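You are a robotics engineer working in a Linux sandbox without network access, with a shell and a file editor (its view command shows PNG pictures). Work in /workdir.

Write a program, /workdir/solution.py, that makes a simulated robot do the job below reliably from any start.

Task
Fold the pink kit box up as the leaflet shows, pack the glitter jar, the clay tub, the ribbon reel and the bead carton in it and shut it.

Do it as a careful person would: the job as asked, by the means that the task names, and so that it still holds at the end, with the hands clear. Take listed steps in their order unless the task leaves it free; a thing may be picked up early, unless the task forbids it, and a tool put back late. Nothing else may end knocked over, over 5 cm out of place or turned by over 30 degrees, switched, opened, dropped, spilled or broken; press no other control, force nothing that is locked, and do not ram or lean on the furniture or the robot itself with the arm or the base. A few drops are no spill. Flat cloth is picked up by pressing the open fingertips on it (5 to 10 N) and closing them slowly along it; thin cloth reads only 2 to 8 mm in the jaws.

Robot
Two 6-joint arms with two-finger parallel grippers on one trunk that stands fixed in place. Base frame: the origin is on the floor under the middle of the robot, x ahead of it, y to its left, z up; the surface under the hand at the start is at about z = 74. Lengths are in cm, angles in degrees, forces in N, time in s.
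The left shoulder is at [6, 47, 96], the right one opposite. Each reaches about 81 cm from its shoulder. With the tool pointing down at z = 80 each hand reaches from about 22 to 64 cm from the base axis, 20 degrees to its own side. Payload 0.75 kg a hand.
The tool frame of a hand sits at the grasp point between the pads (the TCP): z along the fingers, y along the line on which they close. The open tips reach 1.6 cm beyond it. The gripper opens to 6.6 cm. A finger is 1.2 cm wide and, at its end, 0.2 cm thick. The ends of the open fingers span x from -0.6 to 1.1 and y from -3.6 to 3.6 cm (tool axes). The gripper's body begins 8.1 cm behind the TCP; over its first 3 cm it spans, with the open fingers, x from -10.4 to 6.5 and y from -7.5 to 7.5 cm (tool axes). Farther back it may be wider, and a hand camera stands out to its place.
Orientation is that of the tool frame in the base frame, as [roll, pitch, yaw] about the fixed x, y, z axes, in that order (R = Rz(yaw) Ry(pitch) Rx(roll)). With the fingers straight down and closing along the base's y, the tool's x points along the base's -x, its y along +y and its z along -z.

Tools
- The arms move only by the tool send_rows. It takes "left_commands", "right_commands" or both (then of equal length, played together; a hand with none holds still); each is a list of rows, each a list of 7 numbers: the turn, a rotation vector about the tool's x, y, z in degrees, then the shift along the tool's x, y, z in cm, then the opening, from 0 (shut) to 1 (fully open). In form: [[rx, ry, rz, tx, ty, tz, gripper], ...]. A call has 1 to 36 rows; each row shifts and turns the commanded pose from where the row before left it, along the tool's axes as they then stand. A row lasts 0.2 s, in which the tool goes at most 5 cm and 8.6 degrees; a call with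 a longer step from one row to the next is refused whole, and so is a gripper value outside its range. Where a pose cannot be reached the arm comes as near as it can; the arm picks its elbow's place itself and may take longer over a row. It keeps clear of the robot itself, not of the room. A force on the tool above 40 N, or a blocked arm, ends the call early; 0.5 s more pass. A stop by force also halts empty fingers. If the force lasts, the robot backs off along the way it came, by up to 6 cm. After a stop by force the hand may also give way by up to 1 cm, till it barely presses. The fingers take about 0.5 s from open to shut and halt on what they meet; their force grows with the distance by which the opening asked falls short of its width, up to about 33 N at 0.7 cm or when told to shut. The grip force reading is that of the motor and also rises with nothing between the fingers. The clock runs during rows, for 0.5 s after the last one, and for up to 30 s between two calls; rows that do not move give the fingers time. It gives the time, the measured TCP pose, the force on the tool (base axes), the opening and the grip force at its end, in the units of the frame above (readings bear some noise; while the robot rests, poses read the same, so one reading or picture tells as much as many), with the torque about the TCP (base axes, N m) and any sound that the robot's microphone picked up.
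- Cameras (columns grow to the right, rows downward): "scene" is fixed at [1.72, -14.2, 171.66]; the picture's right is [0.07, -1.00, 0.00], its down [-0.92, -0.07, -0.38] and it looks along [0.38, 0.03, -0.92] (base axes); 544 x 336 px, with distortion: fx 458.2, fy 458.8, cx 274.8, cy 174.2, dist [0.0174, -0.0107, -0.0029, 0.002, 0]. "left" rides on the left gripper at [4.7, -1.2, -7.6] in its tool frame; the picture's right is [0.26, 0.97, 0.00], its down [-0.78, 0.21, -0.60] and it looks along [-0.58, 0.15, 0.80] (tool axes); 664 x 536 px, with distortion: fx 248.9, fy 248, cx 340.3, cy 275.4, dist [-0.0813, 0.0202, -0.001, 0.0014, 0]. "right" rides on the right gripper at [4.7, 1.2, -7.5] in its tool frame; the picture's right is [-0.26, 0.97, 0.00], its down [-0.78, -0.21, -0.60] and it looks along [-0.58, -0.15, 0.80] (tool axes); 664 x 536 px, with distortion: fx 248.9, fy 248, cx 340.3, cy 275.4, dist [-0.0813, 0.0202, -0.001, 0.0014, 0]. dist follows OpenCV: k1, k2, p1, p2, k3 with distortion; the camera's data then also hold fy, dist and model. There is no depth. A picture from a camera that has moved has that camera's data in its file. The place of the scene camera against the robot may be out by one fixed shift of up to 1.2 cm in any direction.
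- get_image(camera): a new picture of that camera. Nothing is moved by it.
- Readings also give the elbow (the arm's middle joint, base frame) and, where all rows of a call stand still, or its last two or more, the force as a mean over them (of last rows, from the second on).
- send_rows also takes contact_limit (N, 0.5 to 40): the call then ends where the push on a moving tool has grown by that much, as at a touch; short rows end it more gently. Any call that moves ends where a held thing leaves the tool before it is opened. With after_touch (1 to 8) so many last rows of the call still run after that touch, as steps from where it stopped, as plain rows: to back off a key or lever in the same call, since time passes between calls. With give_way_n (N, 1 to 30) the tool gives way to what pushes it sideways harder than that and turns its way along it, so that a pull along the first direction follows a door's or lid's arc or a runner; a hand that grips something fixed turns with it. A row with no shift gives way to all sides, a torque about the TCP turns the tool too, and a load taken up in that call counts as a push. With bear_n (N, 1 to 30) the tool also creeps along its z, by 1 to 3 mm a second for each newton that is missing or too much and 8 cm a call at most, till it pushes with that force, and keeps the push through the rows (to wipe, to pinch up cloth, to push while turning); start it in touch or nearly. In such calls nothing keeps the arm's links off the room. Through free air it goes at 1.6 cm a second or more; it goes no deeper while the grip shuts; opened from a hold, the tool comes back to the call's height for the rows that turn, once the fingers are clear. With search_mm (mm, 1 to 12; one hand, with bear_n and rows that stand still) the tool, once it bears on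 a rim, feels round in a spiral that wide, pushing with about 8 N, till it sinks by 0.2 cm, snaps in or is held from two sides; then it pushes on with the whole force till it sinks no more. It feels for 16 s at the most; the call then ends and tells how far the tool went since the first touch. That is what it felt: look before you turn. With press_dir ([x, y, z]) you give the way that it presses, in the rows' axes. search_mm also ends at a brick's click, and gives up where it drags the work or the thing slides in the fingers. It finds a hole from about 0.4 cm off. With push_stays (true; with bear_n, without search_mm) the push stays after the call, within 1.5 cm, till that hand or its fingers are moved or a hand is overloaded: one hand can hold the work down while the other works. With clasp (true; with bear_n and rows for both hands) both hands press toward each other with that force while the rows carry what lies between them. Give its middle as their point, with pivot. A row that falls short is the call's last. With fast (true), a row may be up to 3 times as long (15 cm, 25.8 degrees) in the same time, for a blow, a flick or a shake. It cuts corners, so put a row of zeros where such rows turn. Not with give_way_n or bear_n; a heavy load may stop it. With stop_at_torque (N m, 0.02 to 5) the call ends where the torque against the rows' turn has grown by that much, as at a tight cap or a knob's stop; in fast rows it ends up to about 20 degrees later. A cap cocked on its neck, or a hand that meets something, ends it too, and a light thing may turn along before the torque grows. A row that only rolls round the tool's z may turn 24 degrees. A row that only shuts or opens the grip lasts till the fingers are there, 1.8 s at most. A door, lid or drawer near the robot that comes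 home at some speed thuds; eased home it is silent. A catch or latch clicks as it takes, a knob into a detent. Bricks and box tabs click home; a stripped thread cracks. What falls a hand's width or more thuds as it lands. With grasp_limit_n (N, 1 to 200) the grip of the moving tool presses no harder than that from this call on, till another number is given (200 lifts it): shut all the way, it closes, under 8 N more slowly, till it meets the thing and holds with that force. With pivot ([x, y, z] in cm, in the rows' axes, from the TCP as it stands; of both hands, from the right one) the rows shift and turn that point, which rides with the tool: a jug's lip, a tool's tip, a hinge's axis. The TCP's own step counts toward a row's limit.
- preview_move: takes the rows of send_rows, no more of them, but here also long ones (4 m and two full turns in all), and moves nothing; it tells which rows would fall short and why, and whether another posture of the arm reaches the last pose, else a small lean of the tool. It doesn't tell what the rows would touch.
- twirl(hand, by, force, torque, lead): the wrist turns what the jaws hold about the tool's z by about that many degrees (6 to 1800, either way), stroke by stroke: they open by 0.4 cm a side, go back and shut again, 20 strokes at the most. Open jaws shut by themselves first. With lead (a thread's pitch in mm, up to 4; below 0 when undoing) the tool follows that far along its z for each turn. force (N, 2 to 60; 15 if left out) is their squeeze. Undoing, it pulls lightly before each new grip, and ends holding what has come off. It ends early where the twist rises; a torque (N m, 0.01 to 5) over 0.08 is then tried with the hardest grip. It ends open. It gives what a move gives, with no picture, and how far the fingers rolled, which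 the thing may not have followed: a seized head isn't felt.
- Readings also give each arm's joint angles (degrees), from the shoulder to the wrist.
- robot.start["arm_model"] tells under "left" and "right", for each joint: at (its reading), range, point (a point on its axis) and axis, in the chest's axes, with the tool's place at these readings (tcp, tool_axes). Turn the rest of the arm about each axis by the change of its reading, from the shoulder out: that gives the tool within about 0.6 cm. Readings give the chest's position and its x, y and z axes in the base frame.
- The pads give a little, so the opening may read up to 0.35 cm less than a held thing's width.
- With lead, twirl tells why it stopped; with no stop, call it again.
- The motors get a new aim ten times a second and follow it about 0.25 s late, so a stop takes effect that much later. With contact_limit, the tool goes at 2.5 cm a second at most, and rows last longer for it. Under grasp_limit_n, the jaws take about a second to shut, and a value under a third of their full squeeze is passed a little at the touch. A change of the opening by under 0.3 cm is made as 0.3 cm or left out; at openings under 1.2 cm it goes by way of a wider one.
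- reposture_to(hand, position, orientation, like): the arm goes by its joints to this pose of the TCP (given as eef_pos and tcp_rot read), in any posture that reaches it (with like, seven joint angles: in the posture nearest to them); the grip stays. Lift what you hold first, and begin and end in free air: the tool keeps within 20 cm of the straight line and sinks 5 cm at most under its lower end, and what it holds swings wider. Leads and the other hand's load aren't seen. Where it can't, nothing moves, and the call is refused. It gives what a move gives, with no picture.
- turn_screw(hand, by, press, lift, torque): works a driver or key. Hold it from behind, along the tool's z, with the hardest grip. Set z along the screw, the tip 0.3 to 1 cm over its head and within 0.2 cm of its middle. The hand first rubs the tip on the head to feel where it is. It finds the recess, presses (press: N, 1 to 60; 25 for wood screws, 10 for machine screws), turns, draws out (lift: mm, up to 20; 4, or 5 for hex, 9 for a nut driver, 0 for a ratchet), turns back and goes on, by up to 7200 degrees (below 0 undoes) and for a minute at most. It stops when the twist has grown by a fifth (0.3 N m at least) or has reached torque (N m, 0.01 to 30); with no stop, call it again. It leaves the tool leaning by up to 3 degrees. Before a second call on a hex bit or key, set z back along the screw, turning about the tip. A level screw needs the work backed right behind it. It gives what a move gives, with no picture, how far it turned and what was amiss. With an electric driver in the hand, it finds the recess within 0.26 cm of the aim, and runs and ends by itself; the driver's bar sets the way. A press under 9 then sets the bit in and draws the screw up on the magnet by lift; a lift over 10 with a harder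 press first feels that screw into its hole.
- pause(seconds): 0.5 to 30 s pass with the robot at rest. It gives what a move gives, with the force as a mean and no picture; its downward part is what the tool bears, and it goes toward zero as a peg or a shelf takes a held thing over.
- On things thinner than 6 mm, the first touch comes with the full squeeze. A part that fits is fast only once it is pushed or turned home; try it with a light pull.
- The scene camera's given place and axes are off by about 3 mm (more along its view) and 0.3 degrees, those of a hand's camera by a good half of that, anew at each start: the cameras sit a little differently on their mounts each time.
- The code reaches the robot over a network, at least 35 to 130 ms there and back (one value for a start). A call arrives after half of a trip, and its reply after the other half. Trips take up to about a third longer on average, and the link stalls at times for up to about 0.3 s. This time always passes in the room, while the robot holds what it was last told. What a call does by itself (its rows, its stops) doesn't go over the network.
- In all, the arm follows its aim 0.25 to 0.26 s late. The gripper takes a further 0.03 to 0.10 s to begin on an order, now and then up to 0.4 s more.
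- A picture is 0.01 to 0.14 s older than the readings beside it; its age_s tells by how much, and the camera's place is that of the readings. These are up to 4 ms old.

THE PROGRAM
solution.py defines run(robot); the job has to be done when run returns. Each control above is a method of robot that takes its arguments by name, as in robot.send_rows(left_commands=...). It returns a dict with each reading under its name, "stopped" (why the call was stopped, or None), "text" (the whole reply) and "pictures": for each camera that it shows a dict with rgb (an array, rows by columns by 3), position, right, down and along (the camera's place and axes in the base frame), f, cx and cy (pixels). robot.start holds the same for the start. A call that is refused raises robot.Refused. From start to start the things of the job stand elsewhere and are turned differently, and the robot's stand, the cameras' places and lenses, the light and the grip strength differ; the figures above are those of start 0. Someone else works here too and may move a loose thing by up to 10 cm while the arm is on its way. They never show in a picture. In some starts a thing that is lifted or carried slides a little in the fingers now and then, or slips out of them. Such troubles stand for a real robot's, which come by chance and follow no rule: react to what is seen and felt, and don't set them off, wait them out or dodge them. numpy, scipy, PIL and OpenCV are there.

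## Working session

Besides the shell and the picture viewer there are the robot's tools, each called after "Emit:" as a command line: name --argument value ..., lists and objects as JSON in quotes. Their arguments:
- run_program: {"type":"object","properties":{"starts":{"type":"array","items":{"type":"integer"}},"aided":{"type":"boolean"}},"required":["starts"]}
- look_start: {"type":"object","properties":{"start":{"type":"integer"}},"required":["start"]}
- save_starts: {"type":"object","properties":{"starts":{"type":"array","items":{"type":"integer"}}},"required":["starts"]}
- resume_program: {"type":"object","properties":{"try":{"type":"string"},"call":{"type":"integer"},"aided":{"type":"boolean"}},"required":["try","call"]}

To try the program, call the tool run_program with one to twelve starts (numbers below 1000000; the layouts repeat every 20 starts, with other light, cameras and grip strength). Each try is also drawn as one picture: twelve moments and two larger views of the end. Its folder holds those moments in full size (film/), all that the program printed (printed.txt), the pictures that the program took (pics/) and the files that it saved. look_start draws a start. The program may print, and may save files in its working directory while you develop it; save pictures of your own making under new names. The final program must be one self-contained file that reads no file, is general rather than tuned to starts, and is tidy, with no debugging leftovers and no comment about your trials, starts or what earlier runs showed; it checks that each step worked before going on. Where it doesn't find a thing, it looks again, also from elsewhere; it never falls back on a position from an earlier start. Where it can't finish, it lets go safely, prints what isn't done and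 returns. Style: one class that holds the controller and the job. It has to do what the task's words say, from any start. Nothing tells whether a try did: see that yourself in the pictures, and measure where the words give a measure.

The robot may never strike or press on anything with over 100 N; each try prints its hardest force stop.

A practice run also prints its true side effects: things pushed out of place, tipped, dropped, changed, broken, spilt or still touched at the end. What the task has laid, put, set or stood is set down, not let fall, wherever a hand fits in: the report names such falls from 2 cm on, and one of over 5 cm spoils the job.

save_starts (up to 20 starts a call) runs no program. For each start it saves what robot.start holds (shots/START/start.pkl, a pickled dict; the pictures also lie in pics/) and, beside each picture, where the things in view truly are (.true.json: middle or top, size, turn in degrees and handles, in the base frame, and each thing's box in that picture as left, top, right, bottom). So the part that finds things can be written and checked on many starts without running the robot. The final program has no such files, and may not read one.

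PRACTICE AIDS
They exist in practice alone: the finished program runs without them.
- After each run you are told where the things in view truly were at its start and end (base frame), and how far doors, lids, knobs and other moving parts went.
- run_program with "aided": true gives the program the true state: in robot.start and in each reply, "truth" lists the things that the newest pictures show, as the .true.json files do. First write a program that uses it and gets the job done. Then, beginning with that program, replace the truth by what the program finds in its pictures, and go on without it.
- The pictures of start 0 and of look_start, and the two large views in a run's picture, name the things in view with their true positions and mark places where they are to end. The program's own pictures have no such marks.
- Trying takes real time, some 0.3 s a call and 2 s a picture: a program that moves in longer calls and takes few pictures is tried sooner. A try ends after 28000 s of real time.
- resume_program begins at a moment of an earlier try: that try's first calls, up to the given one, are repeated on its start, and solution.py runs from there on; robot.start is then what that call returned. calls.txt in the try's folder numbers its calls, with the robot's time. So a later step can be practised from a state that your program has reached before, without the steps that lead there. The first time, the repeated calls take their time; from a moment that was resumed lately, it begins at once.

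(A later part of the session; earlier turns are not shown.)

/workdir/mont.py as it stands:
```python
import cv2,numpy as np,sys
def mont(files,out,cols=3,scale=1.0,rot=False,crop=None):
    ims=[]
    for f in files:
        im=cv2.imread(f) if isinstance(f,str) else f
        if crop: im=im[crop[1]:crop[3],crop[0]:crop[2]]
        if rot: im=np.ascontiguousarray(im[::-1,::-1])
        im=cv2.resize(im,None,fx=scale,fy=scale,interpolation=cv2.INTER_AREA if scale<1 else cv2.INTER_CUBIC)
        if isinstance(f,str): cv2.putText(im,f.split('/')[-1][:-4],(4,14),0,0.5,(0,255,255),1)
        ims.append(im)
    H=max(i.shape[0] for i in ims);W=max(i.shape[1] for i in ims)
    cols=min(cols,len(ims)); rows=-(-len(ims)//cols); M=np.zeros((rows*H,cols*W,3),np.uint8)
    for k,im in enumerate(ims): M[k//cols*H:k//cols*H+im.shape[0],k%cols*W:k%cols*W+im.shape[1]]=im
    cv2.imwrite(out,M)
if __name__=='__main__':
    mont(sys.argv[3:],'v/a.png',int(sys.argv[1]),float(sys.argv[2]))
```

View /workdir/v/a.png

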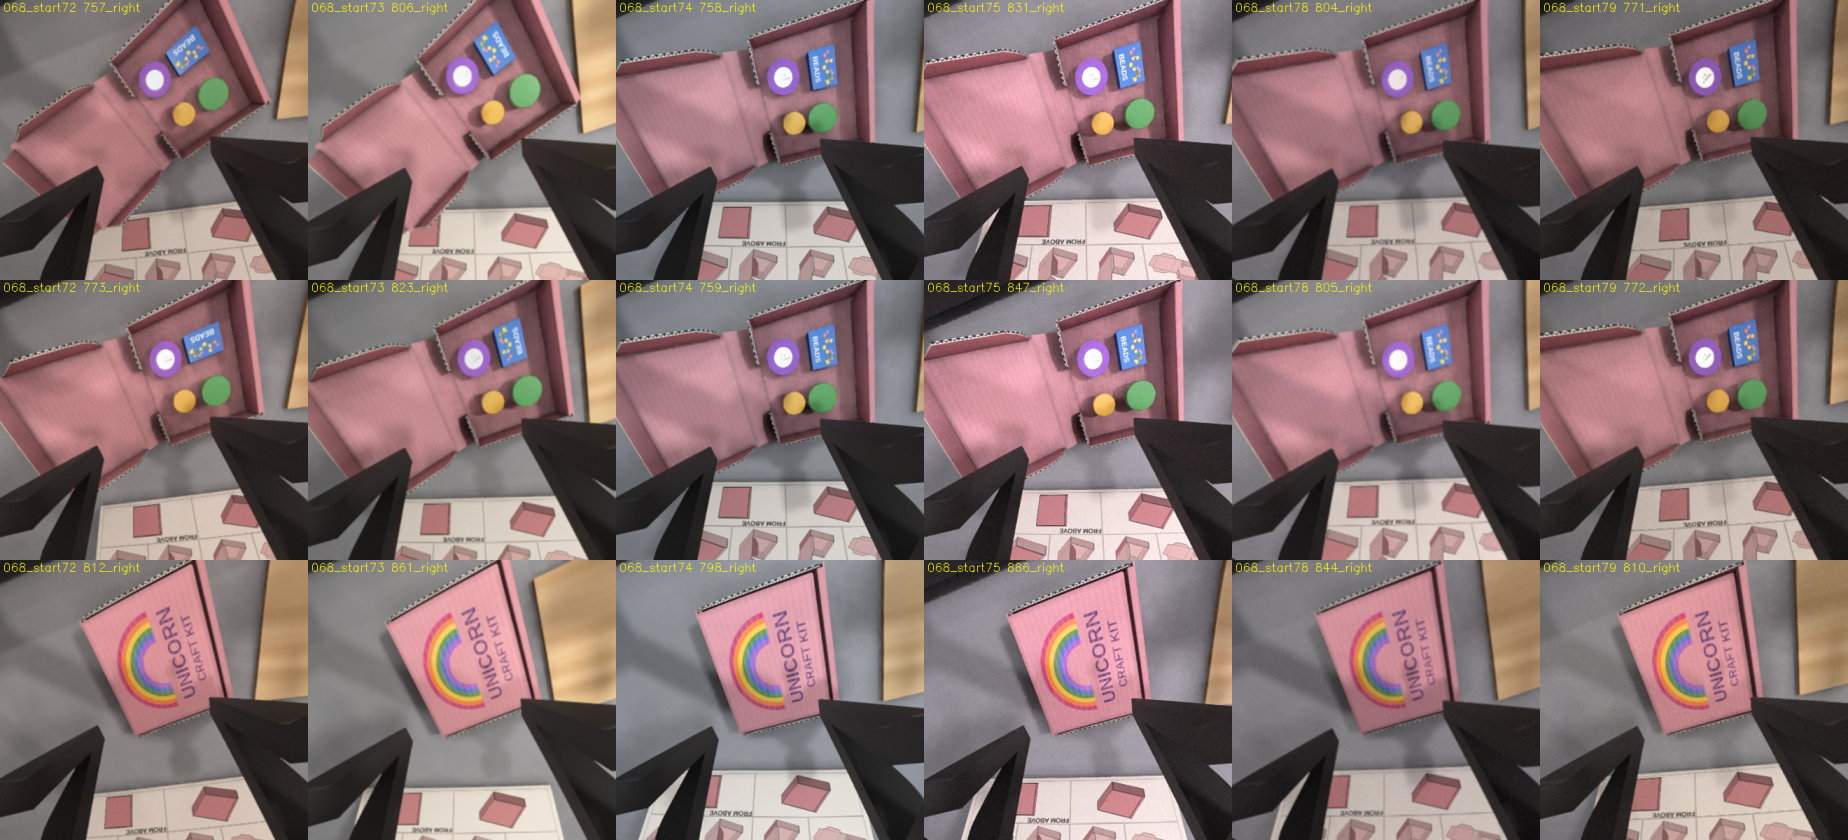

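Emit:
run_program --starts '[60,61,62,64,65,67,69,76,77]'

```text
start 60: the program ran to its end; ended at 1487 s after 799 calls; force stops 0; side effects: none; picture: runs/069_start60/film.png
truly, at the start (base frame, cm): pink kit box middle [42.1, -18.5, 74.1], turned -170.0 degrees; glitter jar middle [41.7, 15.5, 76.5], turned -80.0 degrees; pink kit box inside top [42.1, -18.7, 74.3], turned -170.0 degrees; clay tub middle [43.1, 7.6, 76.4], turned -80.0 degrees; ribbon reel middle [31.8, 13.7, 75.9], turned -80.0 degrees; bead carton middle [33.2, 5.9, 76.0], turned -80.0 degrees; pink kit box right side middle [31.3, -20.5, 74.1], turned to 0.0 degrees (shut 90.0, open 0.0); pink kit box right front ear middle [29.6, -10.4, 74.1], turned to -0.0 degrees (shut 90.0, open 0.0); pink kit box front wall middle [40.3, -8.8, 74.1], turned to -0.0 degrees (shut 90.0, open 0.0); pink kit box wall top middle [39.9, -6.2, 74.1], turned to -0.0 degrees (shut 90.0, open 0.0); pink kit box right back ear middle [33.1, -30.2, 74.1], turned to 0.0 degrees (shut 90.0, open 0.0); pink kit box inner wall middle [39.4, -3.7, 74.1], turned to 0.0 degrees (shut 90.0, open 0.0); pink kit box back wall middle [43.8, -28.3, 74.1], turned to -0.0 degrees (shut 90.0, open 0.0); kit goods board middle [37.4, 10.7, 74.4], turned -80.0 degrees; pink kit box left side middle [52.8, -16.6, 74.1], turned to 0.0 degrees (shut 90.0, open 0.0); pink kit box left front ear middle [51.0, -6.6, 74.1], turned to -0.0 degrees (shut 90.0, open 0.0)
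truly, at the end (base frame, cm): pink kit box inside top [32.3, -7.4, 74.3], turned -173.0 degrees; kit goods board middle [37.4, 10.7, 74.4], turned -80.0 degrees; pink kit box wall top middle [31.4, 0.0, 78.7], turned to 82.3 degrees (shut 90.0, open 0.0); pink kit box front wall middle [31.4, 0.4, 76.4], turned to 89.4 degrees (shut 90.0, open 0.0); pink kit box inner wall middle [31.4, -0.3, 76.5], turned to 96.7 degrees (shut 90.0, open 0.0); pink kit box lid middle [32.4, -8.0, 78.4], turned to 94.5 degrees (shut 90.0, open 0.0); pink kit box back wall middle [33.2, -15.0, 76.4], turned to 87.3 degrees (shut 90.0, open 0.0); pink kit box left side middle [40.9, -6.2, 76.4], turned to 89.6 degrees (shut 90.0, open 0.0); pink kit box right side middle [23.7, -8.3, 76.4], turned to 89.8 degrees (shut 90.0, open 0.0); pink kit box right lid wing middle [24.1, -8.7, 76.7], turned to 88.0 degrees (shut 90.0, open 0.0)
truly, parts that move: pink kit box right side turns from 90 (shut) to 0 (open) degrees: 0 at the start, 0 to 147.6 on the way, 89.8 at the end; pink kit box right front ear turns from 90 (shut) to 0 (open) degrees: -0 at the start, -32.1 to 145.6 on the way, 89.6 at the end; pink kit box front wall turns from 90 (shut) to 0 (open) degrees: -0 at the start, -0.8 to 90.9 on the way, 89.4 at the end; pink kit box wall top turns from 90 (shut) to 0 (open) degrees: -0 at the start, -0.1 to 97.5 on the way, 82.3 at the end; pink kit box right back ear turns from 90 (shut) to 0 (open) degrees: 0 at the start, -32.1 to 147.8 on the way, 89.4 at the end; pink kit box inner wall turns from 90 (shut) to 0 (open) degrees: 0 at the start, 0 to 109.5 on the way, 96.7 at the end; pink kit box back wall turns from 90 (shut) to 0 (open) degrees: -0 at the start, -1.1 to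 90.6 on the way, 87.3 at the end; pink kit box left side turns from 90 (shut) to 0 (open) degrees: 0 at the start, 0 to 143 on the way, 89.6 at the end
The box is folded, packed and shut.

start 61: the program ran to its end; ended at 1528 s after 841 calls; force stops 0; side effects: none; picture: runs/069_start61/film.png
truly, at the start (base frame, cm): pink kit box middle [34.8, -16.7, 74.1], turned 161.0 degrees; glitter jar middle [39.1, 21.6, 76.5], turned -87.0 degrees; pink kit box inside top [34.8, -16.8, 74.3], turned 161.0 degrees; clay tub middle [39.6, 13.6, 76.4], turned -87.0 degrees; ribbon reel middle [29.2, 21.0, 75.9], turned -87.0 degrees; bead carton middle [29.6, 13.0, 76.0], turned -87.0 degrees; pink kit box front wall middle [38.0, -7.3, 74.1], turned to -0.0 degrees (shut 90.0, open 0.0); pink kit box wall top middle [38.9, -4.8, 74.1], turned to -0.0 degrees (shut 90.0, open 0.0); pink kit box inner wall middle [39.7, -2.4, 74.1], turned to 0.0 degrees (shut 90.0, open 0.0); pink kit box right front ear middle [27.8, -3.5, 74.1], turned to -0.0 degrees (shut 90.0, open 0.0); pink kit box right side middle [24.5, -13.1, 74.1], turned to 0.0 degrees (shut 90.0, open 0.0); pink kit box left front ear middle [48.4, -10.6, 74.1], turned to -0.0 degrees (shut 90.0, open 0.0); pink kit box left side middle [45.1, -20.2, 74.1], turned to 0.0 degrees (shut 90.0, open 0.0); kit goods board middle [34.4, 17.3, 74.4], turned -87.0 degrees; pink kit box back wall middle [31.6, -26.1, 74.1], turned to -0.0 degrees (shut 90.0, open 0.0); pink kit box right back ear middle [21.3, -22.5, 74.1], turned to 0.0 degrees (shut 90.0, open 0.0)
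truly, at the end (base frame, cm): pink kit box inside top [34.4, -5.5, 74.3], turned 179.0 degrees; kit goods board middle [34.4, 17.3, 74.4], turned -87.0 degrees; pink kit box wall top middle [34.5, 2.1, 78.7], turned to 81.7 degrees (shut 90.0, open 0.0); pink kit box right front ear middle [28.7, 2.1, 76.4], turned to 89.6 degrees (shut 90.0, open 0.0); pink kit box front wall middle [34.5, 2.4, 76.4], turned to 89.4 degrees (shut 90.0, open 0.0); pink kit box inner wall middle [34.5, 1.7, 76.5], turned to 97.3 degrees (shut 90.0, open 0.0); pink kit box right side middle [25.7, -5.2, 76.4], turned to 89.7 degrees (shut 90.0, open 0.0); pink kit box back wall middle [34.3, -13.1, 76.4], turned to 87.4 degrees (shut 90.0, open 0.0); pink kit box lid middle [34.4, -6.0, 78.3], turned to 95.2 degrees (shut 90.0, open 0.0); pink kit box right lid wing middle [26.2, -5.7, 76.6], turned to 88.9 degrees (shut 90.0, open 0.0); pink kit box left side middle [43.1, -5.4, 76.4], turned to 89.7 degrees (shut 90.0, open 0.0)
truly, parts that move: pink kit box front wall turns from 90 (shut) to 0 (open) degrees: -0 at the start, -2.4 to 91.3 on the way, 89.4 at the end; pink kit box wall top turns from 90 (shut) to 0 (open) degrees: -0 at the start, -0.1 to 96.2 on the way, 81.7 at the end; pink kit box inner wall turns from 90 (shut) to 0 (open) degrees: 0 at the start, 0 to 108.1 on the way, 97.3 at the end; pink kit box right front ear turns from 90 (shut) to 0 (open) degrees: -0 at the start, -27.9 to 148.8 on the way, 89.6 at the end; pink kit box right side turns from 90 (shut) to 0 (open) degrees: 0 at the start, 0 to 146.7 on the way, 89.7 at the end; pink kit box left front ear turns from 90 (shut) to 0 (open) degrees: -0 at the start, -21 to 147.3 on the way, 89.6 at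 the end; pink kit box left side turns from 90 (shut) to 0 (open) degrees: 0 at the start, 0 to 143.6 on the way, 89.7 at the end; pink kit box back wall turns from 90 (shut) to 0 (open) degrees: -0 at the start, -1.3 to 90.6 on the way, 87.4 at the end
The box is folded, packed and shut.

start 62: the program ran to its end; ended at 1282 s after 707 calls; force stops 0; side effects: none; picture: runs/069_start62/film.png
truly, at the start (base frame, cm): pink kit box middle [34.2, -12.4, 74.1], turned 173.0 degrees; glitter jar middle [38.1, 20.3, 76.5], turned -88.0 degrees; pink kit box inside top [34.2, -12.6, 74.3], turned 173.0 degrees; clay tub middle [38.3, 12.3, 76.4], turned -88.0 degrees; ribbon reel middle [28.1, 20.0, 75.9], turned -88.0 degrees; bead carton middle [28.3, 12.0, 76.0], turned -88.0 degrees; pink kit box left side middle [45.0, -13.8, 74.1], turned to 0.0 degrees (shut 90.0, open 0.0); pink kit box back wall middle [33.0, -22.3, 74.1], turned to -0.0 degrees (shut 90.0, open 0.0); pink kit box left back ear middle [43.8, -23.6, 74.1], turned to 0.0 degrees (shut 90.0, open 0.0); pink kit box front wall middle [35.5, -2.6, 74.1], turned to -0.0 degrees (shut 90.0, open 0.0); pink kit box left front ear middle [46.3, -3.7, 74.1], turned to -0.0 degrees (shut 90.0, open 0.0); pink kit box wall top middle [35.8, 0.0, 74.1], turned to -0.0 degrees (shut 90.0, open 0.0); pink kit box right side middle [23.4, -11.1, 74.1], turned to 0.0 degrees (shut 90.0, open 0.0); pink kit box right back ear middle [22.2, -20.9, 74.1], turned to 0.0 degrees (shut 90.0, open 0.0); pink kit box inner wall middle [36.1, 2.5, 74.1], turned to 0.0 degrees (shut 90.0, open 0.0); pink kit box lid middle [31.8, -31.6, 74.1], turned to 0.0 degrees (shut 90.0, open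 0.0)
truly, at the end (base frame, cm): pink kit box middle [33.4, -5.9, 74.1], turned -173.0 degrees; pink kit box inside top [33.4, -6.1, 74.3], turned -173.0 degrees; kit goods board middle [33.2, 16.2, 74.4], turned -88.0 degrees; pink kit box wall top middle [32.5, 1.4, 78.7], turned to 83.0 degrees (shut 90.0, open 0.0); pink kit box front wall middle [32.5, 1.7, 76.4], turned to 89.4 degrees (shut 90.0, open 0.0); pink kit box inner wall middle [32.6, 1.0, 76.5], turned to 96.0 degrees (shut 90.0, open 0.0); pink kit box lid flap middle [32.6, 0.6, 77.0], turned to 87.3 degrees (shut 90.0, open 0.0); pink kit box lid middle [33.5, -6.6, 78.7], turned to 92.1 degrees (shut 90.0, open 0.0); pink kit box back wall middle [34.3, -13.6, 76.4], turned to 87.1 degrees (shut 90.0, open 0.0); pink kit box right lid wing middle [25.3, -7.3, 77.0], turned to 89.1 degrees (shut 90.0, open 0.0); pink kit box right side middle [24.8, -6.9, 76.4], turned to 89.5 degrees (shut 90.0, open 0.0); pink kit box left side middle [42.0, -4.9, 76.4], turned to 89.5 degrees (shut 90.0, open 0.0)
truly, parts that move: pink kit box left side turns from 90 (shut) to 0 (open) degrees: 0 at the start, 0 to 145.2 on the way, 89.5 at the end; pink kit box back wall turns from 90 (shut) to 0 (open) degrees: -0 at the start, -1.3 to 90.5 on the way, 87.1 at the end; pink kit box left back ear turns from 90 (shut) to 0 (open) degrees: 0 at the start, -25.4 to 148.3 on the way, 89.3 at the end; pink kit box front wall turns from 90 (shut) to 0 (open) degrees: -0 at the start, -0.7 to 91.4 on the way, 89.4 at the end; pink kit box left front ear turns from 90 (shut) to 0 (open) degrees: -0 at the start, -25.4 to 147.4 on the way, 89.6 at the end; pink kit box wall top turns from 90 (shut) to 0 (open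) degrees: -0 at the start, -0.1 to 97.7 on the way, 83 at the end; pink kit box right side turns from 90 (shut) to 0 (open) degrees: 0 at the start, 0 to 144.5 on the way, 89.5 at the end; pink kit box right back ear turns from 90 (shut) to 0 (open) degrees: 0 at the start, -23.6 to 147.8 on the way, 89.3 at the end
The box is folded, packed and shut.

start 64: the program ran to its end; ended at 1394 s after 762 calls; force stops 0; side effects: none; picture: runs/069_start64/film.png
truly, at the start (base frame, cm): pink kit box middle [35.5, -13.9, 74.1], turned -180.0 degrees; glitter jar middle [39.1, 19.3, 76.5], turned -94.0 degrees; pink kit box inside top [35.5, -14.1, 74.3], turned -180.0 degrees; clay tub middle [38.5, 11.3, 76.4], turned -94.0 degrees; ribbon reel middle [29.1, 20.0, 75.9], turned -94.0 degrees; bead carton middle [28.5, 12.1, 76.0], turned -94.0 degrees; pink kit box right side middle [24.6, -14.0, 74.1], turned to 0.0 degrees (shut 90.0, open 0.0); kit goods board middle [33.8, 15.7, 74.4], turned -94.0 degrees; pink kit box back wall middle [35.5, -23.8, 74.1], turned to -0.0 degrees (shut 90.0, open 0.0); pink kit box front wall middle [35.4, -4.0, 74.1], turned to -0.0 degrees (shut 90.0, open 0.0); pink kit box right back ear middle [24.6, -23.8, 74.1], turned to 0.0 degrees (shut 90.0, open 0.0); pink kit box right front ear middle [24.5, -3.8, 74.1], turned to -0.0 degrees (shut 90.0, open 0.0); pink kit box wall top middle [35.4, -1.4, 74.1], turned to -0.0 degrees (shut 90.0, open 0.0); pink kit box left side middle [46.4, -13.8, 74.1], turned to 0.0 degrees (shut 90.0, open 0.0); pink kit box inner wall middle [35.4, 1.2, 74.1], turned to 0.0 degrees (shut 90.0, open 0.0); pink kit box left back ear middle [46.4, -23.7,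 74.1], turned to 0.0 degrees (shut 90.0, open 0.0)
truly, at the end (base frame, cm): pink kit box inside top [33.6, -5.8, 74.3], turned -170.0 degrees; kit goods board middle [33.8, 15.7, 74.4], turned -94.0 degrees; pink kit box wall top middle [32.3, 1.6, 78.7], turned to 84.2 degrees (shut 90.0, open 0.0); pink kit box front wall middle [32.2, 2.0, 76.4], turned to 89.4 degrees (shut 90.0, open 0.0); pink kit box inner wall middle [32.3, 1.3, 76.5], turned to 94.9 degrees (shut 90.0, open 0.0); pink kit box lid flap middle [32.4, 0.8, 76.6], turned to 85.7 degrees (shut 90.0, open 0.0); pink kit box lid middle [33.7, -6.3, 78.5], turned to 93.9 degrees (shut 90.0, open 0.0); pink kit box back wall middle [34.9, -13.2, 76.4], turned to 87.2 degrees (shut 90.0, open 0.0); pink kit box left side middle [42.1, -4.1, 76.4], turned to 89.5 degrees (shut 90.0, open 0.0); pink kit box right side middle [25.0, -7.1, 76.4], turned to 89.5 degrees (shut 90.0, open 0.0); pink kit box right lid wing middle [25.5, -7.5, 76.8], turned to 88.5 degrees (shut 90.0, open 0.0)
truly, parts that move: pink kit box right side turns from 90 (shut) to 0 (open) degrees: 0 at the start, 0 to 142.7 on the way, 89.5 at the end; pink kit box back wall turns from 90 (shut) to 0 (open) degrees: -0 at the start, -1.2 to 90.6 on the way, 87.2 at the end; pink kit box front wall turns from 90 (shut) to 0 (open) degrees: -0 at the start, -3.3 to 91.3 on the way, 89.4 at the end; pink kit box right back ear turns from 90 (shut) to 0 (open) degrees: 0 at the start, -18.4 to 148.6 on the way, 89.4 at the end; pink kit box right front ear turns from 90 (shut) to 0 (open) degrees: -0 at the start, -18.4 to 148.8 on the way, 89.6 at the end; pink kit box wall top turns from 90 (shut) to 0 (open) degrees: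 -0 at the start, -0.1 to 97.6 on the way, 84.2 at the end; pink kit box left side turns from 90 (shut) to 0 (open) degrees: 0 at the start, 0 to 146.8 on the way, 89.5 at the end; pink kit box inner wall turns from 90 (shut) to 0 (open) degrees: 0 at the start, 0 to 107.8 on the way, 94.9 at the end
The box is folded, packed and shut.

start 65: the program ran to its end; ended at 1526 s after 835 calls; force stops 1, the hardest at 40 N; side effects: none; picture: runs/069_start65/film.png
truly, at the start (base frame, cm): pink kit box middle [32.9, -11.6, 74.1], turned -161.0 degrees; glitter jar middle [40.4, 19.2, 76.5], turned -101.0 degrees; pink kit box inside top [32.9, -11.8, 74.3], turned -161.0 degrees; clay tub middle [38.8, 11.4, 76.4], turned -101.0 degrees; ribbon reel middle [30.6, 21.2, 75.9], turned -101.0 degrees; bead carton middle [29.0, 13.4, 76.0], turned -101.0 degrees; kit goods board middle [34.7, 16.3, 74.4], turned -101.0 degrees; pink kit box back wall middle [36.1, -21.0, 74.1], turned to -0.0 degrees (shut 90.0, open 0.0); pink kit box right side middle [22.5, -15.2, 74.1], turned to 0.0 degrees (shut 90.0, open 0.0); pink kit box front wall middle [29.6, -2.2, 74.1], turned to -0.0 degrees (shut 90.0, open 0.0); pink kit box left side middle [43.2, -8.1, 74.1], turned to 0.0 degrees (shut 90.0, open 0.0); pink kit box inner wall middle [28.0, 2.6, 74.1], turned to 0.0 degrees (shut 90.0, open 0.0); pink kit box right back ear middle [25.7, -24.5, 74.1], turned to 0.0 degrees (shut 90.0, open 0.0); pink kit box wall top middle [28.8, 0.2, 74.1], turned to -0.0 degrees (shut 90.0, open 0.0); pink kit box left back ear middle [46.4, -17.4, 74.1], turned to 0.0 degrees (shut 90.0, open 0.0); pink kit box left front ear middle [39.9, 1.5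, 74.1], turned to -0.0 degrees (shut 90.0, open 0.0)
truly, at the end (base frame, cm): pink kit box inside top [34.3, -6.0, 74.3], turned -172.0 degrees; kit goods board middle [34.7, 16.3, 74.4], turned -101.0 degrees; pink kit box wall top middle [33.2, 1.5, 78.7], turned to 81.1 degrees (shut 90.0, open 0.0); pink kit box front wall middle [33.2, 1.8, 76.4], turned to 89.4 degrees (shut 90.0, open 0.0); pink kit box inner wall middle [33.3, 1.1, 76.5], turned to 97.9 degrees (shut 90.0, open 0.0); pink kit box lid flap middle [33.4, 0.6, 76.6], turned to 85.8 degrees (shut 90.0, open 0.0); pink kit box back wall middle [35.3, -13.5, 76.4], turned to 87.2 degrees (shut 90.0, open 0.0); pink kit box lid middle [34.3, -6.5, 78.5], turned to 93.8 degrees (shut 90.0, open 0.0); pink kit box right side middle [25.7, -7.0, 76.4], turned to 89.5 degrees (shut 90.0, open 0.0); pink kit box right lid wing middle [26.2, -7.4, 76.8], turned to 89.1 degrees (shut 90.0, open 0.0); pink kit box left side middle [42.8, -4.6, 76.4], turned to 89.5 degrees (shut 90.0, open 0.0)
truly, parts that move: pink kit box back wall turns from 90 (shut) to 0 (open) degrees: -0 at the start, -1.2 to 90.5 on the way, 87.2 at the end; pink kit box right side turns from 90 (shut) to 0 (open) degrees: 0 at the start, 0 to 144.6 on the way, 89.5 at the end; pink kit box front wall turns from 90 (shut) to 0 (open) degrees: -0 at the start, -2.7 to 90.9 on the way, 89.4 at the end; pink kit box left side turns from 90 (shut) to 0 (open) degrees: 0 at the start, 0 to 143.5 on the way, 89.5 at the end; pink kit box inner wall turns from 90 (shut) to 0 (open) degrees: 0 at the start, 0 to 109.7 on the way, 97.9 at the end; pink kit box right back ear turns from 90 (shut) to 0 (open) degrees: 0 at the start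, -23.7 to 148 on the way, 89.4 at the end; pink kit box wall top turns from 90 (shut) to 0 (open) degrees: -0 at the start, -0.1 to 97.3 on the way, 81.1 at the end; pink kit box left back ear turns from 90 (shut) to 0 (open) degrees: 0 at the start, -20.5 to 148.3 on the way, 89.4 at the end
The box is folded, packed and shut.

start 67: the program ran to its end; ended at 1493 s after 830 calls; force stops 0; side effects: none; picture: runs/069_start67/film.png
truly, at the start (base frame, cm): pink kit box middle [34.6, -15.2, 74.1], turned 152.0 degrees; glitter jar middle [39.3, 19.2, 76.5], turned -82.0 degrees; pink kit box inside top [34.5, -15.3, 74.3], turned 152.0 degrees; clay tub middle [40.4, 11.3, 76.4], turned -82.0 degrees; ribbon reel middle [29.4, 17.8, 75.9], turned -82.0 degrees; bead carton middle [30.5, 9.9, 76.0], turned -82.0 degrees; pink kit box right front ear middle [29.7, -1.1, 74.1], turned to -0.0 degrees (shut 90.0, open 0.0); pink kit box right side middle [24.9, -10.1, 74.1], turned to 0.0 degrees (shut 90.0, open 0.0); pink kit box front wall middle [39.2, -6.4, 74.1], turned to -0.0 degrees (shut 90.0, open 0.0); pink kit box wall top middle [40.4, -4.1, 74.1], turned to -0.0 degrees (shut 90.0, open 0.0); pink kit box inner wall middle [41.6, -1.9, 74.1], turned to 0.0 degrees (shut 90.0, open 0.0); pink kit box right back ear middle [20.4, -18.8, 74.1], turned to 0.0 degrees (shut 90.0, open 0.0); kit goods board middle [34.9, 14.6, 74.4], turned -82.0 degrees; pink kit box back wall middle [30.0, -24.0, 74.1], turned to -0.0 degrees (shut 90.0, open 0.0); pink kit box left front ear middle [49.0, -11.3, 74.1], turned to -0.0 degrees (shut 90.0, open 0.0); pink kit box left side middle [44.2, -20.3, 74.1], turned to 0.0 degrees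 (shut 90.0, open 0.0)
truly, at the end (base frame, cm): pink kit box inside top [33.2, -5.9, 74.3], turned -173.0 degrees; kit goods board middle [34.9, 14.6, 74.4], turned -82.0 degrees; pink kit box wall top middle [32.3, 1.6, 78.7], turned to 81.6 degrees (shut 90.0, open 0.0); pink kit box front wall middle [32.3, 1.9, 76.4], turned to 89.4 degrees (shut 90.0, open 0.0); pink kit box inner wall middle [32.4, 1.2, 76.5], turned to 97.4 degrees (shut 90.0, open 0.0); pink kit box lid flap middle [32.4, 0.8, 76.6], turned to 86.0 degrees (shut 90.0, open 0.0); pink kit box lid middle [33.3, -6.4, 78.5], turned to 93.6 degrees (shut 90.0, open 0.0); pink kit box back wall middle [34.1, -13.4, 76.4], turned to 87.2 degrees (shut 90.0, open 0.0); pink kit box right side middle [24.6, -6.7, 76.4], turned to 89.6 degrees (shut 90.0, open 0.0); pink kit box right lid wing middle [25.1, -7.1, 76.8], turned to 88.6 degrees (shut 90.0, open 0.0); pink kit box left side middle [41.8, -4.7, 76.4], turned to 89.5 degrees (shut 90.0, open 0.0)
truly, parts that move: pink kit box right front ear turns from 90 (shut) to 0 (open) degrees: -0 at the start, -23.7 to 147.6 on the way, 89.6 at the end; pink kit box right side turns from 90 (shut) to 0 (open) degrees: 0 at the start, 0 to 144.6 on the way, 89.6 at the end; pink kit box front wall turns from 90 (shut) to 0 (open) degrees: -0 at the start, -2.1 to 91 on the way, 89.4 at the end; pink kit box wall top turns from 90 (shut) to 0 (open) degrees: -0 at the start, -0.1 to 97.5 on the way, 81.6 at the end; pink kit box inner wall turns from 90 (shut) to 0 (open) degrees: 0 at the start, 0 to 108.6 on the way, 97.4 at the end; pink kit box right back ear turns from 90 (shut) to 0 (open) degrees: 0 at the start, -23.7 to 147.7 on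 the way, 89.4 at the end; pink kit box back wall turns from 90 (shut) to 0 (open) degrees: -0 at the start, -1.1 to 90.6 on the way, 87.2 at the end; pink kit box left front ear turns from 90 (shut) to 0 (open) degrees: -0 at the start, -30.5 to 147.3 on the way, 89.6 at the end
The box is folded, packed and shut.

start 69: the program ran to its end; ended at 1425 s after 794 calls; force stops 0; side effects: none; picture: runs/069_start69/film.png
truly, at the start (base frame, cm): pink kit box middle [33.4, -12.2, 74.1], turned 159.0 degrees; glitter jar middle [42.0, 18.9, 76.5], turned -113.0 degrees; pink kit box inside top [33.4, -12.4, 74.3], turned 159.0 degrees; clay tub middle [38.9, 11.5, 76.4], turned -113.0 degrees; ribbon reel middle [32.8, 22.8, 75.9], turned -113.0 degrees; bead carton middle [29.6, 15.4, 76.0], turned -113.0 degrees; kit goods board middle [35.8, 17.2, 74.4], turned -113.0 degrees; pink kit box inner wall middle [38.8, 1.9, 74.1], turned to 0.0 degrees (shut 90.0, open 0.0); pink kit box wall top middle [37.9, -0.5, 74.1], turned to -0.0 degrees (shut 90.0, open 0.0); pink kit box right side middle [23.2, -8.4, 74.1], turned to 0.0 degrees (shut 90.0, open 0.0); pink kit box right front ear middle [26.8, 1.2, 74.1], turned to -0.0 degrees (shut 90.0, open 0.0); pink kit box front wall middle [36.9, -2.9, 74.1], turned to -0.0 degrees (shut 90.0, open 0.0); pink kit box right back ear middle [19.8, -17.6, 74.1], turned to 0.0 degrees (shut 90.0, open 0.0); pink kit box back wall middle [30.0, -21.5, 74.1], turned to -0.0 degrees (shut 90.0, open 0.0); pink kit box left side middle [43.7, -16.0, 74.1], turned to 0.0 degrees (shut 90.0, open 0.0); pink kit box left front ear middle [47.2, -6.5, 74.1], turned to -0.0 degrees (shut 90.0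, open 0.0)
truly, at the end (base frame, cm): pink kit box inside top [35.3, -5.8, 74.3], turned -178.0 degrees; kit goods board middle [35.8, 17.2, 74.4], turned -113.0 degrees; pink kit box wall top middle [35.0, 1.7, 78.7], turned to 83.1 degrees (shut 90.0, open 0.0); pink kit box front wall middle [35.0, 2.1, 76.4], turned to 89.4 degrees (shut 90.0, open 0.0); pink kit box inner wall middle [35.0, 1.4, 76.5], turned to 96.0 degrees (shut 90.0, open 0.0); pink kit box right back ear middle [29.4, -13.2, 76.4], turned to 89.4 degrees (shut 90.0, open 0.0); pink kit box lid middle [35.3, -6.3, 78.4], turned to 94.6 degrees (shut 90.0, open 0.0); pink kit box right side middle [26.6, -5.9, 76.4], turned to 89.6 degrees (shut 90.0, open 0.0); pink kit box back wall middle [35.6, -13.4, 76.4], turned to 87.3 degrees (shut 90.0, open 0.0); pink kit box right lid wing middle [27.1, -6.4, 76.7], turned to 88.9 degrees (shut 90.0, open 0.0); pink kit box left side middle [43.9, -5.3, 76.4], turned to 89.6 degrees (shut 90.0, open 0.0); leaflet middle [62.9, -18.1, 87.3], turned -99.0 degrees
truly, parts that move: pink kit box inner wall turns from 90 (shut) to 0 (open) degrees: 0 at the start, 0 to 109.6 on the way, 96 at the end; pink kit box wall top turns from 90 (shut) to 0 (open) degrees: -0 at the start, -0.1 to 97.6 on the way, 83.1 at the end; pink kit box right side turns from 90 (shut) to 0 (open) degrees: 0 at the start, 0 to 146.5 on the way, 89.6 at the end; pink kit box right front ear turns from 90 (shut) to 0 (open) degrees: -0 at the start, -27.9 to 147.6 on the way, 89.6 at the end; pink kit box front wall turns from 90 (shut) to 0 (open) degrees: -0 at the start, -2.3 to 90.8 on the way, 89.4 at the end; pink kit box right back ear turns from 90 (shut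) to 0 (open) degrees: 0 at the start, -27.9 to 147.7 on the way, 89.4 at the end; pink kit box back wall turns from 90 (shut) to 0 (open) degrees: -0 at the start, -1.1 to 90.6 on the way, 87.3 at the end; pink kit box left side turns from 90 (shut) to 0 (open) degrees: 0 at the start, 0 to 144.9 on the way, 89.6 at the end
The box is folded, packed and shut.

start 76: the program ran to its end; ended at 1462 s after 816 calls; force stops 0; side effects: none; picture: runs/069_start76/film.png
truly, at the start (base frame, cm): pink kit box middle [36.3, -17.8, 74.1], turned 163.0 degrees; glitter jar middle [38.6, 21.6, 76.5], turned -83.0 degrees; pink kit box inside top [36.2, -18.0, 74.3], turned 163.0 degrees; clay tub middle [39.6, 13.7, 76.4], turned -83.0 degrees; ribbon reel middle [28.7, 20.4, 75.9], turned -83.0 degrees; bead carton middle [29.7, 12.5, 76.0], turned -83.0 degrees; pink kit box front wall middle [39.2, -8.4, 74.1], turned to -0.0 degrees (shut 90.0, open 0.0); pink kit box wall top middle [40.0, -5.9, 74.1], turned to -0.0 degrees (shut 90.0, open 0.0); pink kit box left side middle [46.7, -21.1, 74.1], turned to 0.0 degrees (shut 90.0, open 0.0); pink kit box left front ear middle [49.7, -11.4, 74.1], turned to -0.0 degrees (shut 90.0, open 0.0); pink kit box inner wall middle [40.8, -3.5, 74.1], turned to 0.0 degrees (shut 90.0, open 0.0); pink kit box right side middle [25.8, -14.6, 74.1], turned to 0.0 degrees (shut 90.0, open 0.0); pink kit box right front ear middle [28.9, -4.9, 74.1], turned to -0.0 degrees (shut 90.0, open 0.0); pink kit box back wall middle [33.3, -27.3, 74.1], turned to -0.0 degrees (shut 90.0, open 0.0); leaflet middle [62.3, -13.8, 87.3], turned -95.0 degrees; pink kit box left back ear middle [43.7, -30.5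, 74.1], turned to 0.0 degrees (shut 90.0, open 0.0)
truly, at the end (base frame, cm): pink kit box middle [35.4, -6.0, 74.1], turned -178.0 degrees; pink kit box inside top [35.4, -6.2, 74.3], turned -178.0 degrees; kit goods board middle [34.1, 17.1, 74.4], turned -83.0 degrees; pink kit box wall top middle [35.2, 1.4, 78.7], turned to 83.9 degrees (shut 90.0, open 0.0); pink kit box front wall middle [35.2, 1.7, 76.4], turned to 89.4 degrees (shut 90.0, open 0.0); pink kit box inner wall middle [35.2, 1.0, 76.5], turned to 95.2 degrees (shut 90.0, open 0.0); pink kit box lid flap middle [35.2, 0.5, 76.8], turned to 86.4 degrees (shut 90.0, open 0.0); pink kit box right back ear middle [29.5, -13.5, 76.4], turned to 89.3 degrees (shut 90.0, open 0.0); pink kit box back wall middle [35.7, -13.8, 76.4], turned to 87.2 degrees (shut 90.0, open 0.0); pink kit box lid middle [35.4, -6.7, 78.6], turned to 93.1 degrees (shut 90.0, open 0.0); pink kit box right side middle [26.8, -6.3, 76.4], turned to 89.5 degrees (shut 90.0, open 0.0); pink kit box right lid wing middle [27.2, -6.7, 76.9], turned to 89.0 degrees (shut 90.0, open 0.0); pink kit box left side middle [44.1, -5.7, 76.4], turned to 89.5 degrees (shut 90.0, open 0.0)
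truly, parts that move: pink kit box front wall turns from 90 (shut) to 0 (open) degrees: -0 at the start, -2.6 to 91.2 on the way, 89.4 at the end; pink kit box wall top turns from 90 (shut) to 0 (open) degrees: -0 at the start, -0.1 to 97.3 on the way, 83.9 at the end; pink kit box left side turns from 90 (shut) to 0 (open) degrees: 0 at the start, 0 to 146.9 on the way, 89.5 at the end; pink kit box left front ear turns from 90 (shut) to 0 (open) degrees: -0 at the start, -13 to 103.9 on the way, 89.6 at the end; pink kit box inner wall turns from 90 (shut) to 0 (open) degrees: 0 at the start, 0 to 100.8 on the way, 95.2 at the end; pink kit box right side turns from 90 (shut) to 0 (open) degrees: 0 at the start, 0 to 143.5 on the way, 89.5 at the end; pink kit box right front ear turns from 90 (shut) to 0 (open) degrees: -0 at the start, -20.8 to 147.7 on the way, 89.6 at the end; pink kit box back wall turns from 90 (shut) to 0 (open) degrees: -0 at the start, -5.2 to 90.6 on the way, 87.2 at the end
The box is folded, packed and shut.

start 77: the program ran to its end; ended at 1492 s after 826 calls; force stops 0; side effects: none; picture: runs/069_start77/film.png
truly, at the start (base frame, cm): pink kit box middle [36.7, -11.3, 74.1], turned 172.0 degrees; glitter jar middle [40.4, 21.2, 76.5], turned -107.0 degrees; pink kit box inside top [36.7, -11.5, 74.3], turned 172.0 degrees; clay tub middle [38.1, 13.6, 76.4], turned -107.0 degrees; ribbon reel middle [30.8, 24.1, 75.9], turned -107.0 degrees; bead carton middle [28.5, 16.5, 76.0], turned -107.0 degrees; kit goods board middle [34.4, 18.9, 74.4], turned -107.0 degrees; pink kit box right side middle [25.9, -9.9, 74.1], turned to 0.0 degrees (shut 90.0, open 0.0); pink kit box right front ear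 middle [27.3, 0.2, 74.1], turned to -0.0 degrees (shut 90.0, open 0.0); pink kit box front wall middle [38.0, -1.5, 74.1], turned to -0.0 degrees (shut 90.0, open 0.0); pink kit box wall top middle [38.4, 1.1, 74.1], turned to -0.0 degrees (shut 90.0, open 0.0); pink kit box right back ear middle [24.6, -19.6, 74.1], turned to 0.0 degrees (shut 90.0, open 0.0); pink kit box inner wall middle [38.7, 3.6, 74.1], turned to 0.0 degrees (shut 90.0, open 0.0); pink kit box back wall middle [35.4, -21.2, 74.1], turned to -0.0 degrees (shut 90.0, open 0.0); pink kit box left side middle [47.5, -12.8, 74.1], turned to 0.0 degrees (shut 90.0, open 0.0); pink kit box left front ear middle [48.9, -2.7, 74.1], turned to -0.0 degrees (shut 90.0, open 0.0)
truly, at the end (base frame, cm): kit goods board middle [34.4, 18.9, 74.4], turned -107.0 degrees; pink kit box wall top middle [33.6, -1.6, 78.7], turned to 82.5 degrees (shut 90.0, open 0.0); pink kit box right front ear middle [27.8, -1.3, 76.4], turned to 89.6 degrees (shut 90.0, open 0.0); pink kit box front wall middle [33.6, -1.2, 76.4], turned to 89.4 degrees (shut 90.0, open 0.0); pink kit box inner wall middle [33.6, -2.0, 76.5], turned to 96.5 degrees (shut 90.0, open 0.0); pink kit box lid flap middle [33.6, -2.4, 76.5], turned to 85.7 degrees (shut 90.0, open 0.0); pink kit box back wall middle [32.8, -16.7, 76.4], turned to 87.3 degrees (shut 90.0, open 0.0); pink kit box right side middle [24.6, -8.4, 76.4], turned to 89.6 degrees (shut 90.0, open 0.0); pink kit box lid middle [33.2, -9.6, 78.5], turned to 94.0 degrees (shut 90.0, open 0.0); pink kit box right lid wing middle [25.0, -8.9, 76.8], turned to 89.1 degrees (shut 90.0, open 0.0); pink kit box left side middle [41.9, -9.4, 76.4], turned to 89.6 degrees (shut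 90.0, open 0.0)
truly, parts that move: pink kit box right side turns from 90 (shut) to 0 (open) degrees: 0 at the start, 0 to 147.1 on the way, 89.6 at the end; pink kit box right front ear turns from 90 (shut) to 0 (open) degrees: -0 at the start, -29.9 to 148 on the way, 89.6 at the end; pink kit box front wall turns from 90 (shut) to 0 (open) degrees: -0 at the start, -3.2 to 91 on the way, 89.4 at the end; pink kit box wall top turns from 90 (shut) to 0 (open) degrees: -0 at the start, -0.1 to 97.6 on the way, 82.5 at the end; pink kit box right back ear turns from 90 (shut) to 0 (open) degrees: 0 at the start, -29.8 to 148.2 on the way, 89.4 at the end; pink kit box inner wall turns from 90 (shut) to 0 (open) degrees: 0 at the start, 0 to 107 on the way, 96.5 at the end; pink kit box back wall turns from 90 (shut) to 0 (open) degrees: -0 at the start, -1.1 to 90.6 on the way, 87.3 at the end; pink kit box left side turns from 90 (shut) to 0 (open) degrees: 0 at the start, 0 to 144.9 on the way, 89.6 at the end
The box is folded, packed and shut.
```

```bash
cd /workdir && cmp solution.py runs/069_start77/solution.py && cmp solution.py runs/067_start70/solution.py && echo "same file" && cat > chk2.py <<'EOF'
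import sys,glob,re,cv2,numpy as np
from mont import mont
a,b=[],[]
for run in sys.argv[1:]:
    fs=sorted(glob.glob(f'runs/{run}/pics/*_right.png'),key=lambda f:int(re.findall(r'(\d+)_right',f)[0]))
    for f,l in zip(fs[-2:],(a,b)):
        im=cv2.imread(f)[0:300,240:560].copy(); cv2.putText(im,run[4:]+' '+f.split('/')[-1][:-4],(4,16),0,0.55,(0,255,255),1); l.append(im)
ims=[x for p in zip(a,b) for x in p]
mont(ims,'v/a.png',6,0.8)
EOF
python3 chk2.py 069_start60 069_start61 069_start62 069_start64 069_start65 069_start67 069_start69 069_start76 069_start77; grep -n -E "open\(|pickle|truth|import |print\(" solution.py; grep -n -i -E "#.*(start [0-9]|trial|tried|run )" solution.py
```

```text
same file
2:from contextlib import suppress
3:from functools import partial
4:from itertools import groupby, product
6:import cv2
7:import numpy as np
8:from scipy.ndimage import map_coordinates
9:from scipy.optimize import least_squares
1728:            print("The box is folded, packed and shut.")
1730:            print(f"Stopped: {reason}. Not done: " + "; ".join(name for name, _ in steps))
```

View /workdir/v/a.png

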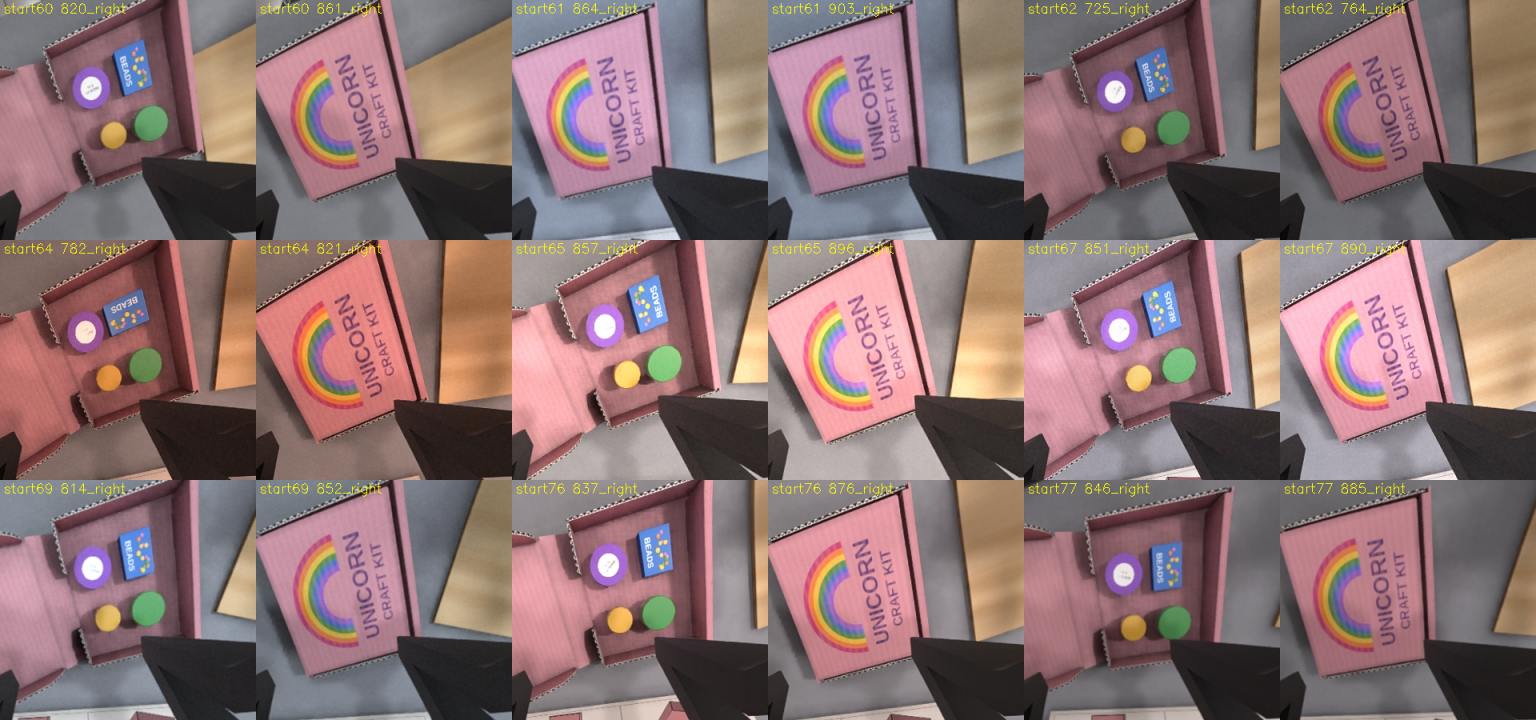

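```bash
cd /workdir && ls runs/069_start61/pics/*.png | sed 's/.*\///' | tail -12 | tr '\n' ' '; echo; sed -n '/^825 /,$p' runs/069_start61/calls.txt | awk '{printf "%s:%s:%s ", $1,$2,substr($4,1,4)}'; echo; ls runs/069_start76/pics/*_right.png | sed 's/.*\///;s/_right.png//' | tr '\n' ' '; python3 - <<'EOF'
import glob,re,cv2
from mont import mont
def rs(run): return sorted(glob.glob(f'runs/{run}/pics/*_right.png'),key=lambda f:int(re.findall(r'(\d+)_right',f)[0]))
f=rs('069_start61')
mont([f[-3],f[-2],f[-2].replace('right','left').replace('864','863'),f[-1]],'v/a.png',4,0.6)
g=[x for x in rs('069_start76') if 230<int(re.findall(r'(\d+)_right',x)[0])<560]
mont(g,'v/b.png',6,0.4)
EOF
```

```text
795_left.png 796_right.png 797_right.png 802_left.png 805_left.png 823_left.png 824_right.png 825_right.png 863_left.png 864_right.png 902_left.png 903_right.png 
825:1478.8:send 826:1480.0:send 827:1480.8:send 828:1482.4:send 829:1483.5:send 830:1492.1:paus 831:1493.2:send 832:1494.0:send 833:1495.0:send 834:1495.7:repo 835:1498.3:send 836:1499.1:repo 837:1502.2:send 838:1502.2:get_ 839:1502.3:get_ 840:1525.4:repo 841:1528.4:send 
000 007 010 014 017 021 024 028 061 071 086 109 124 140 155 170 174 179 192 219 234 249 262 277 291 295 309 334 358 384 388 400 429 442 468 487 531 536 570 586 604 632 648 675 692 718 719 749 750 778 779 807 808 836 837 876 
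```

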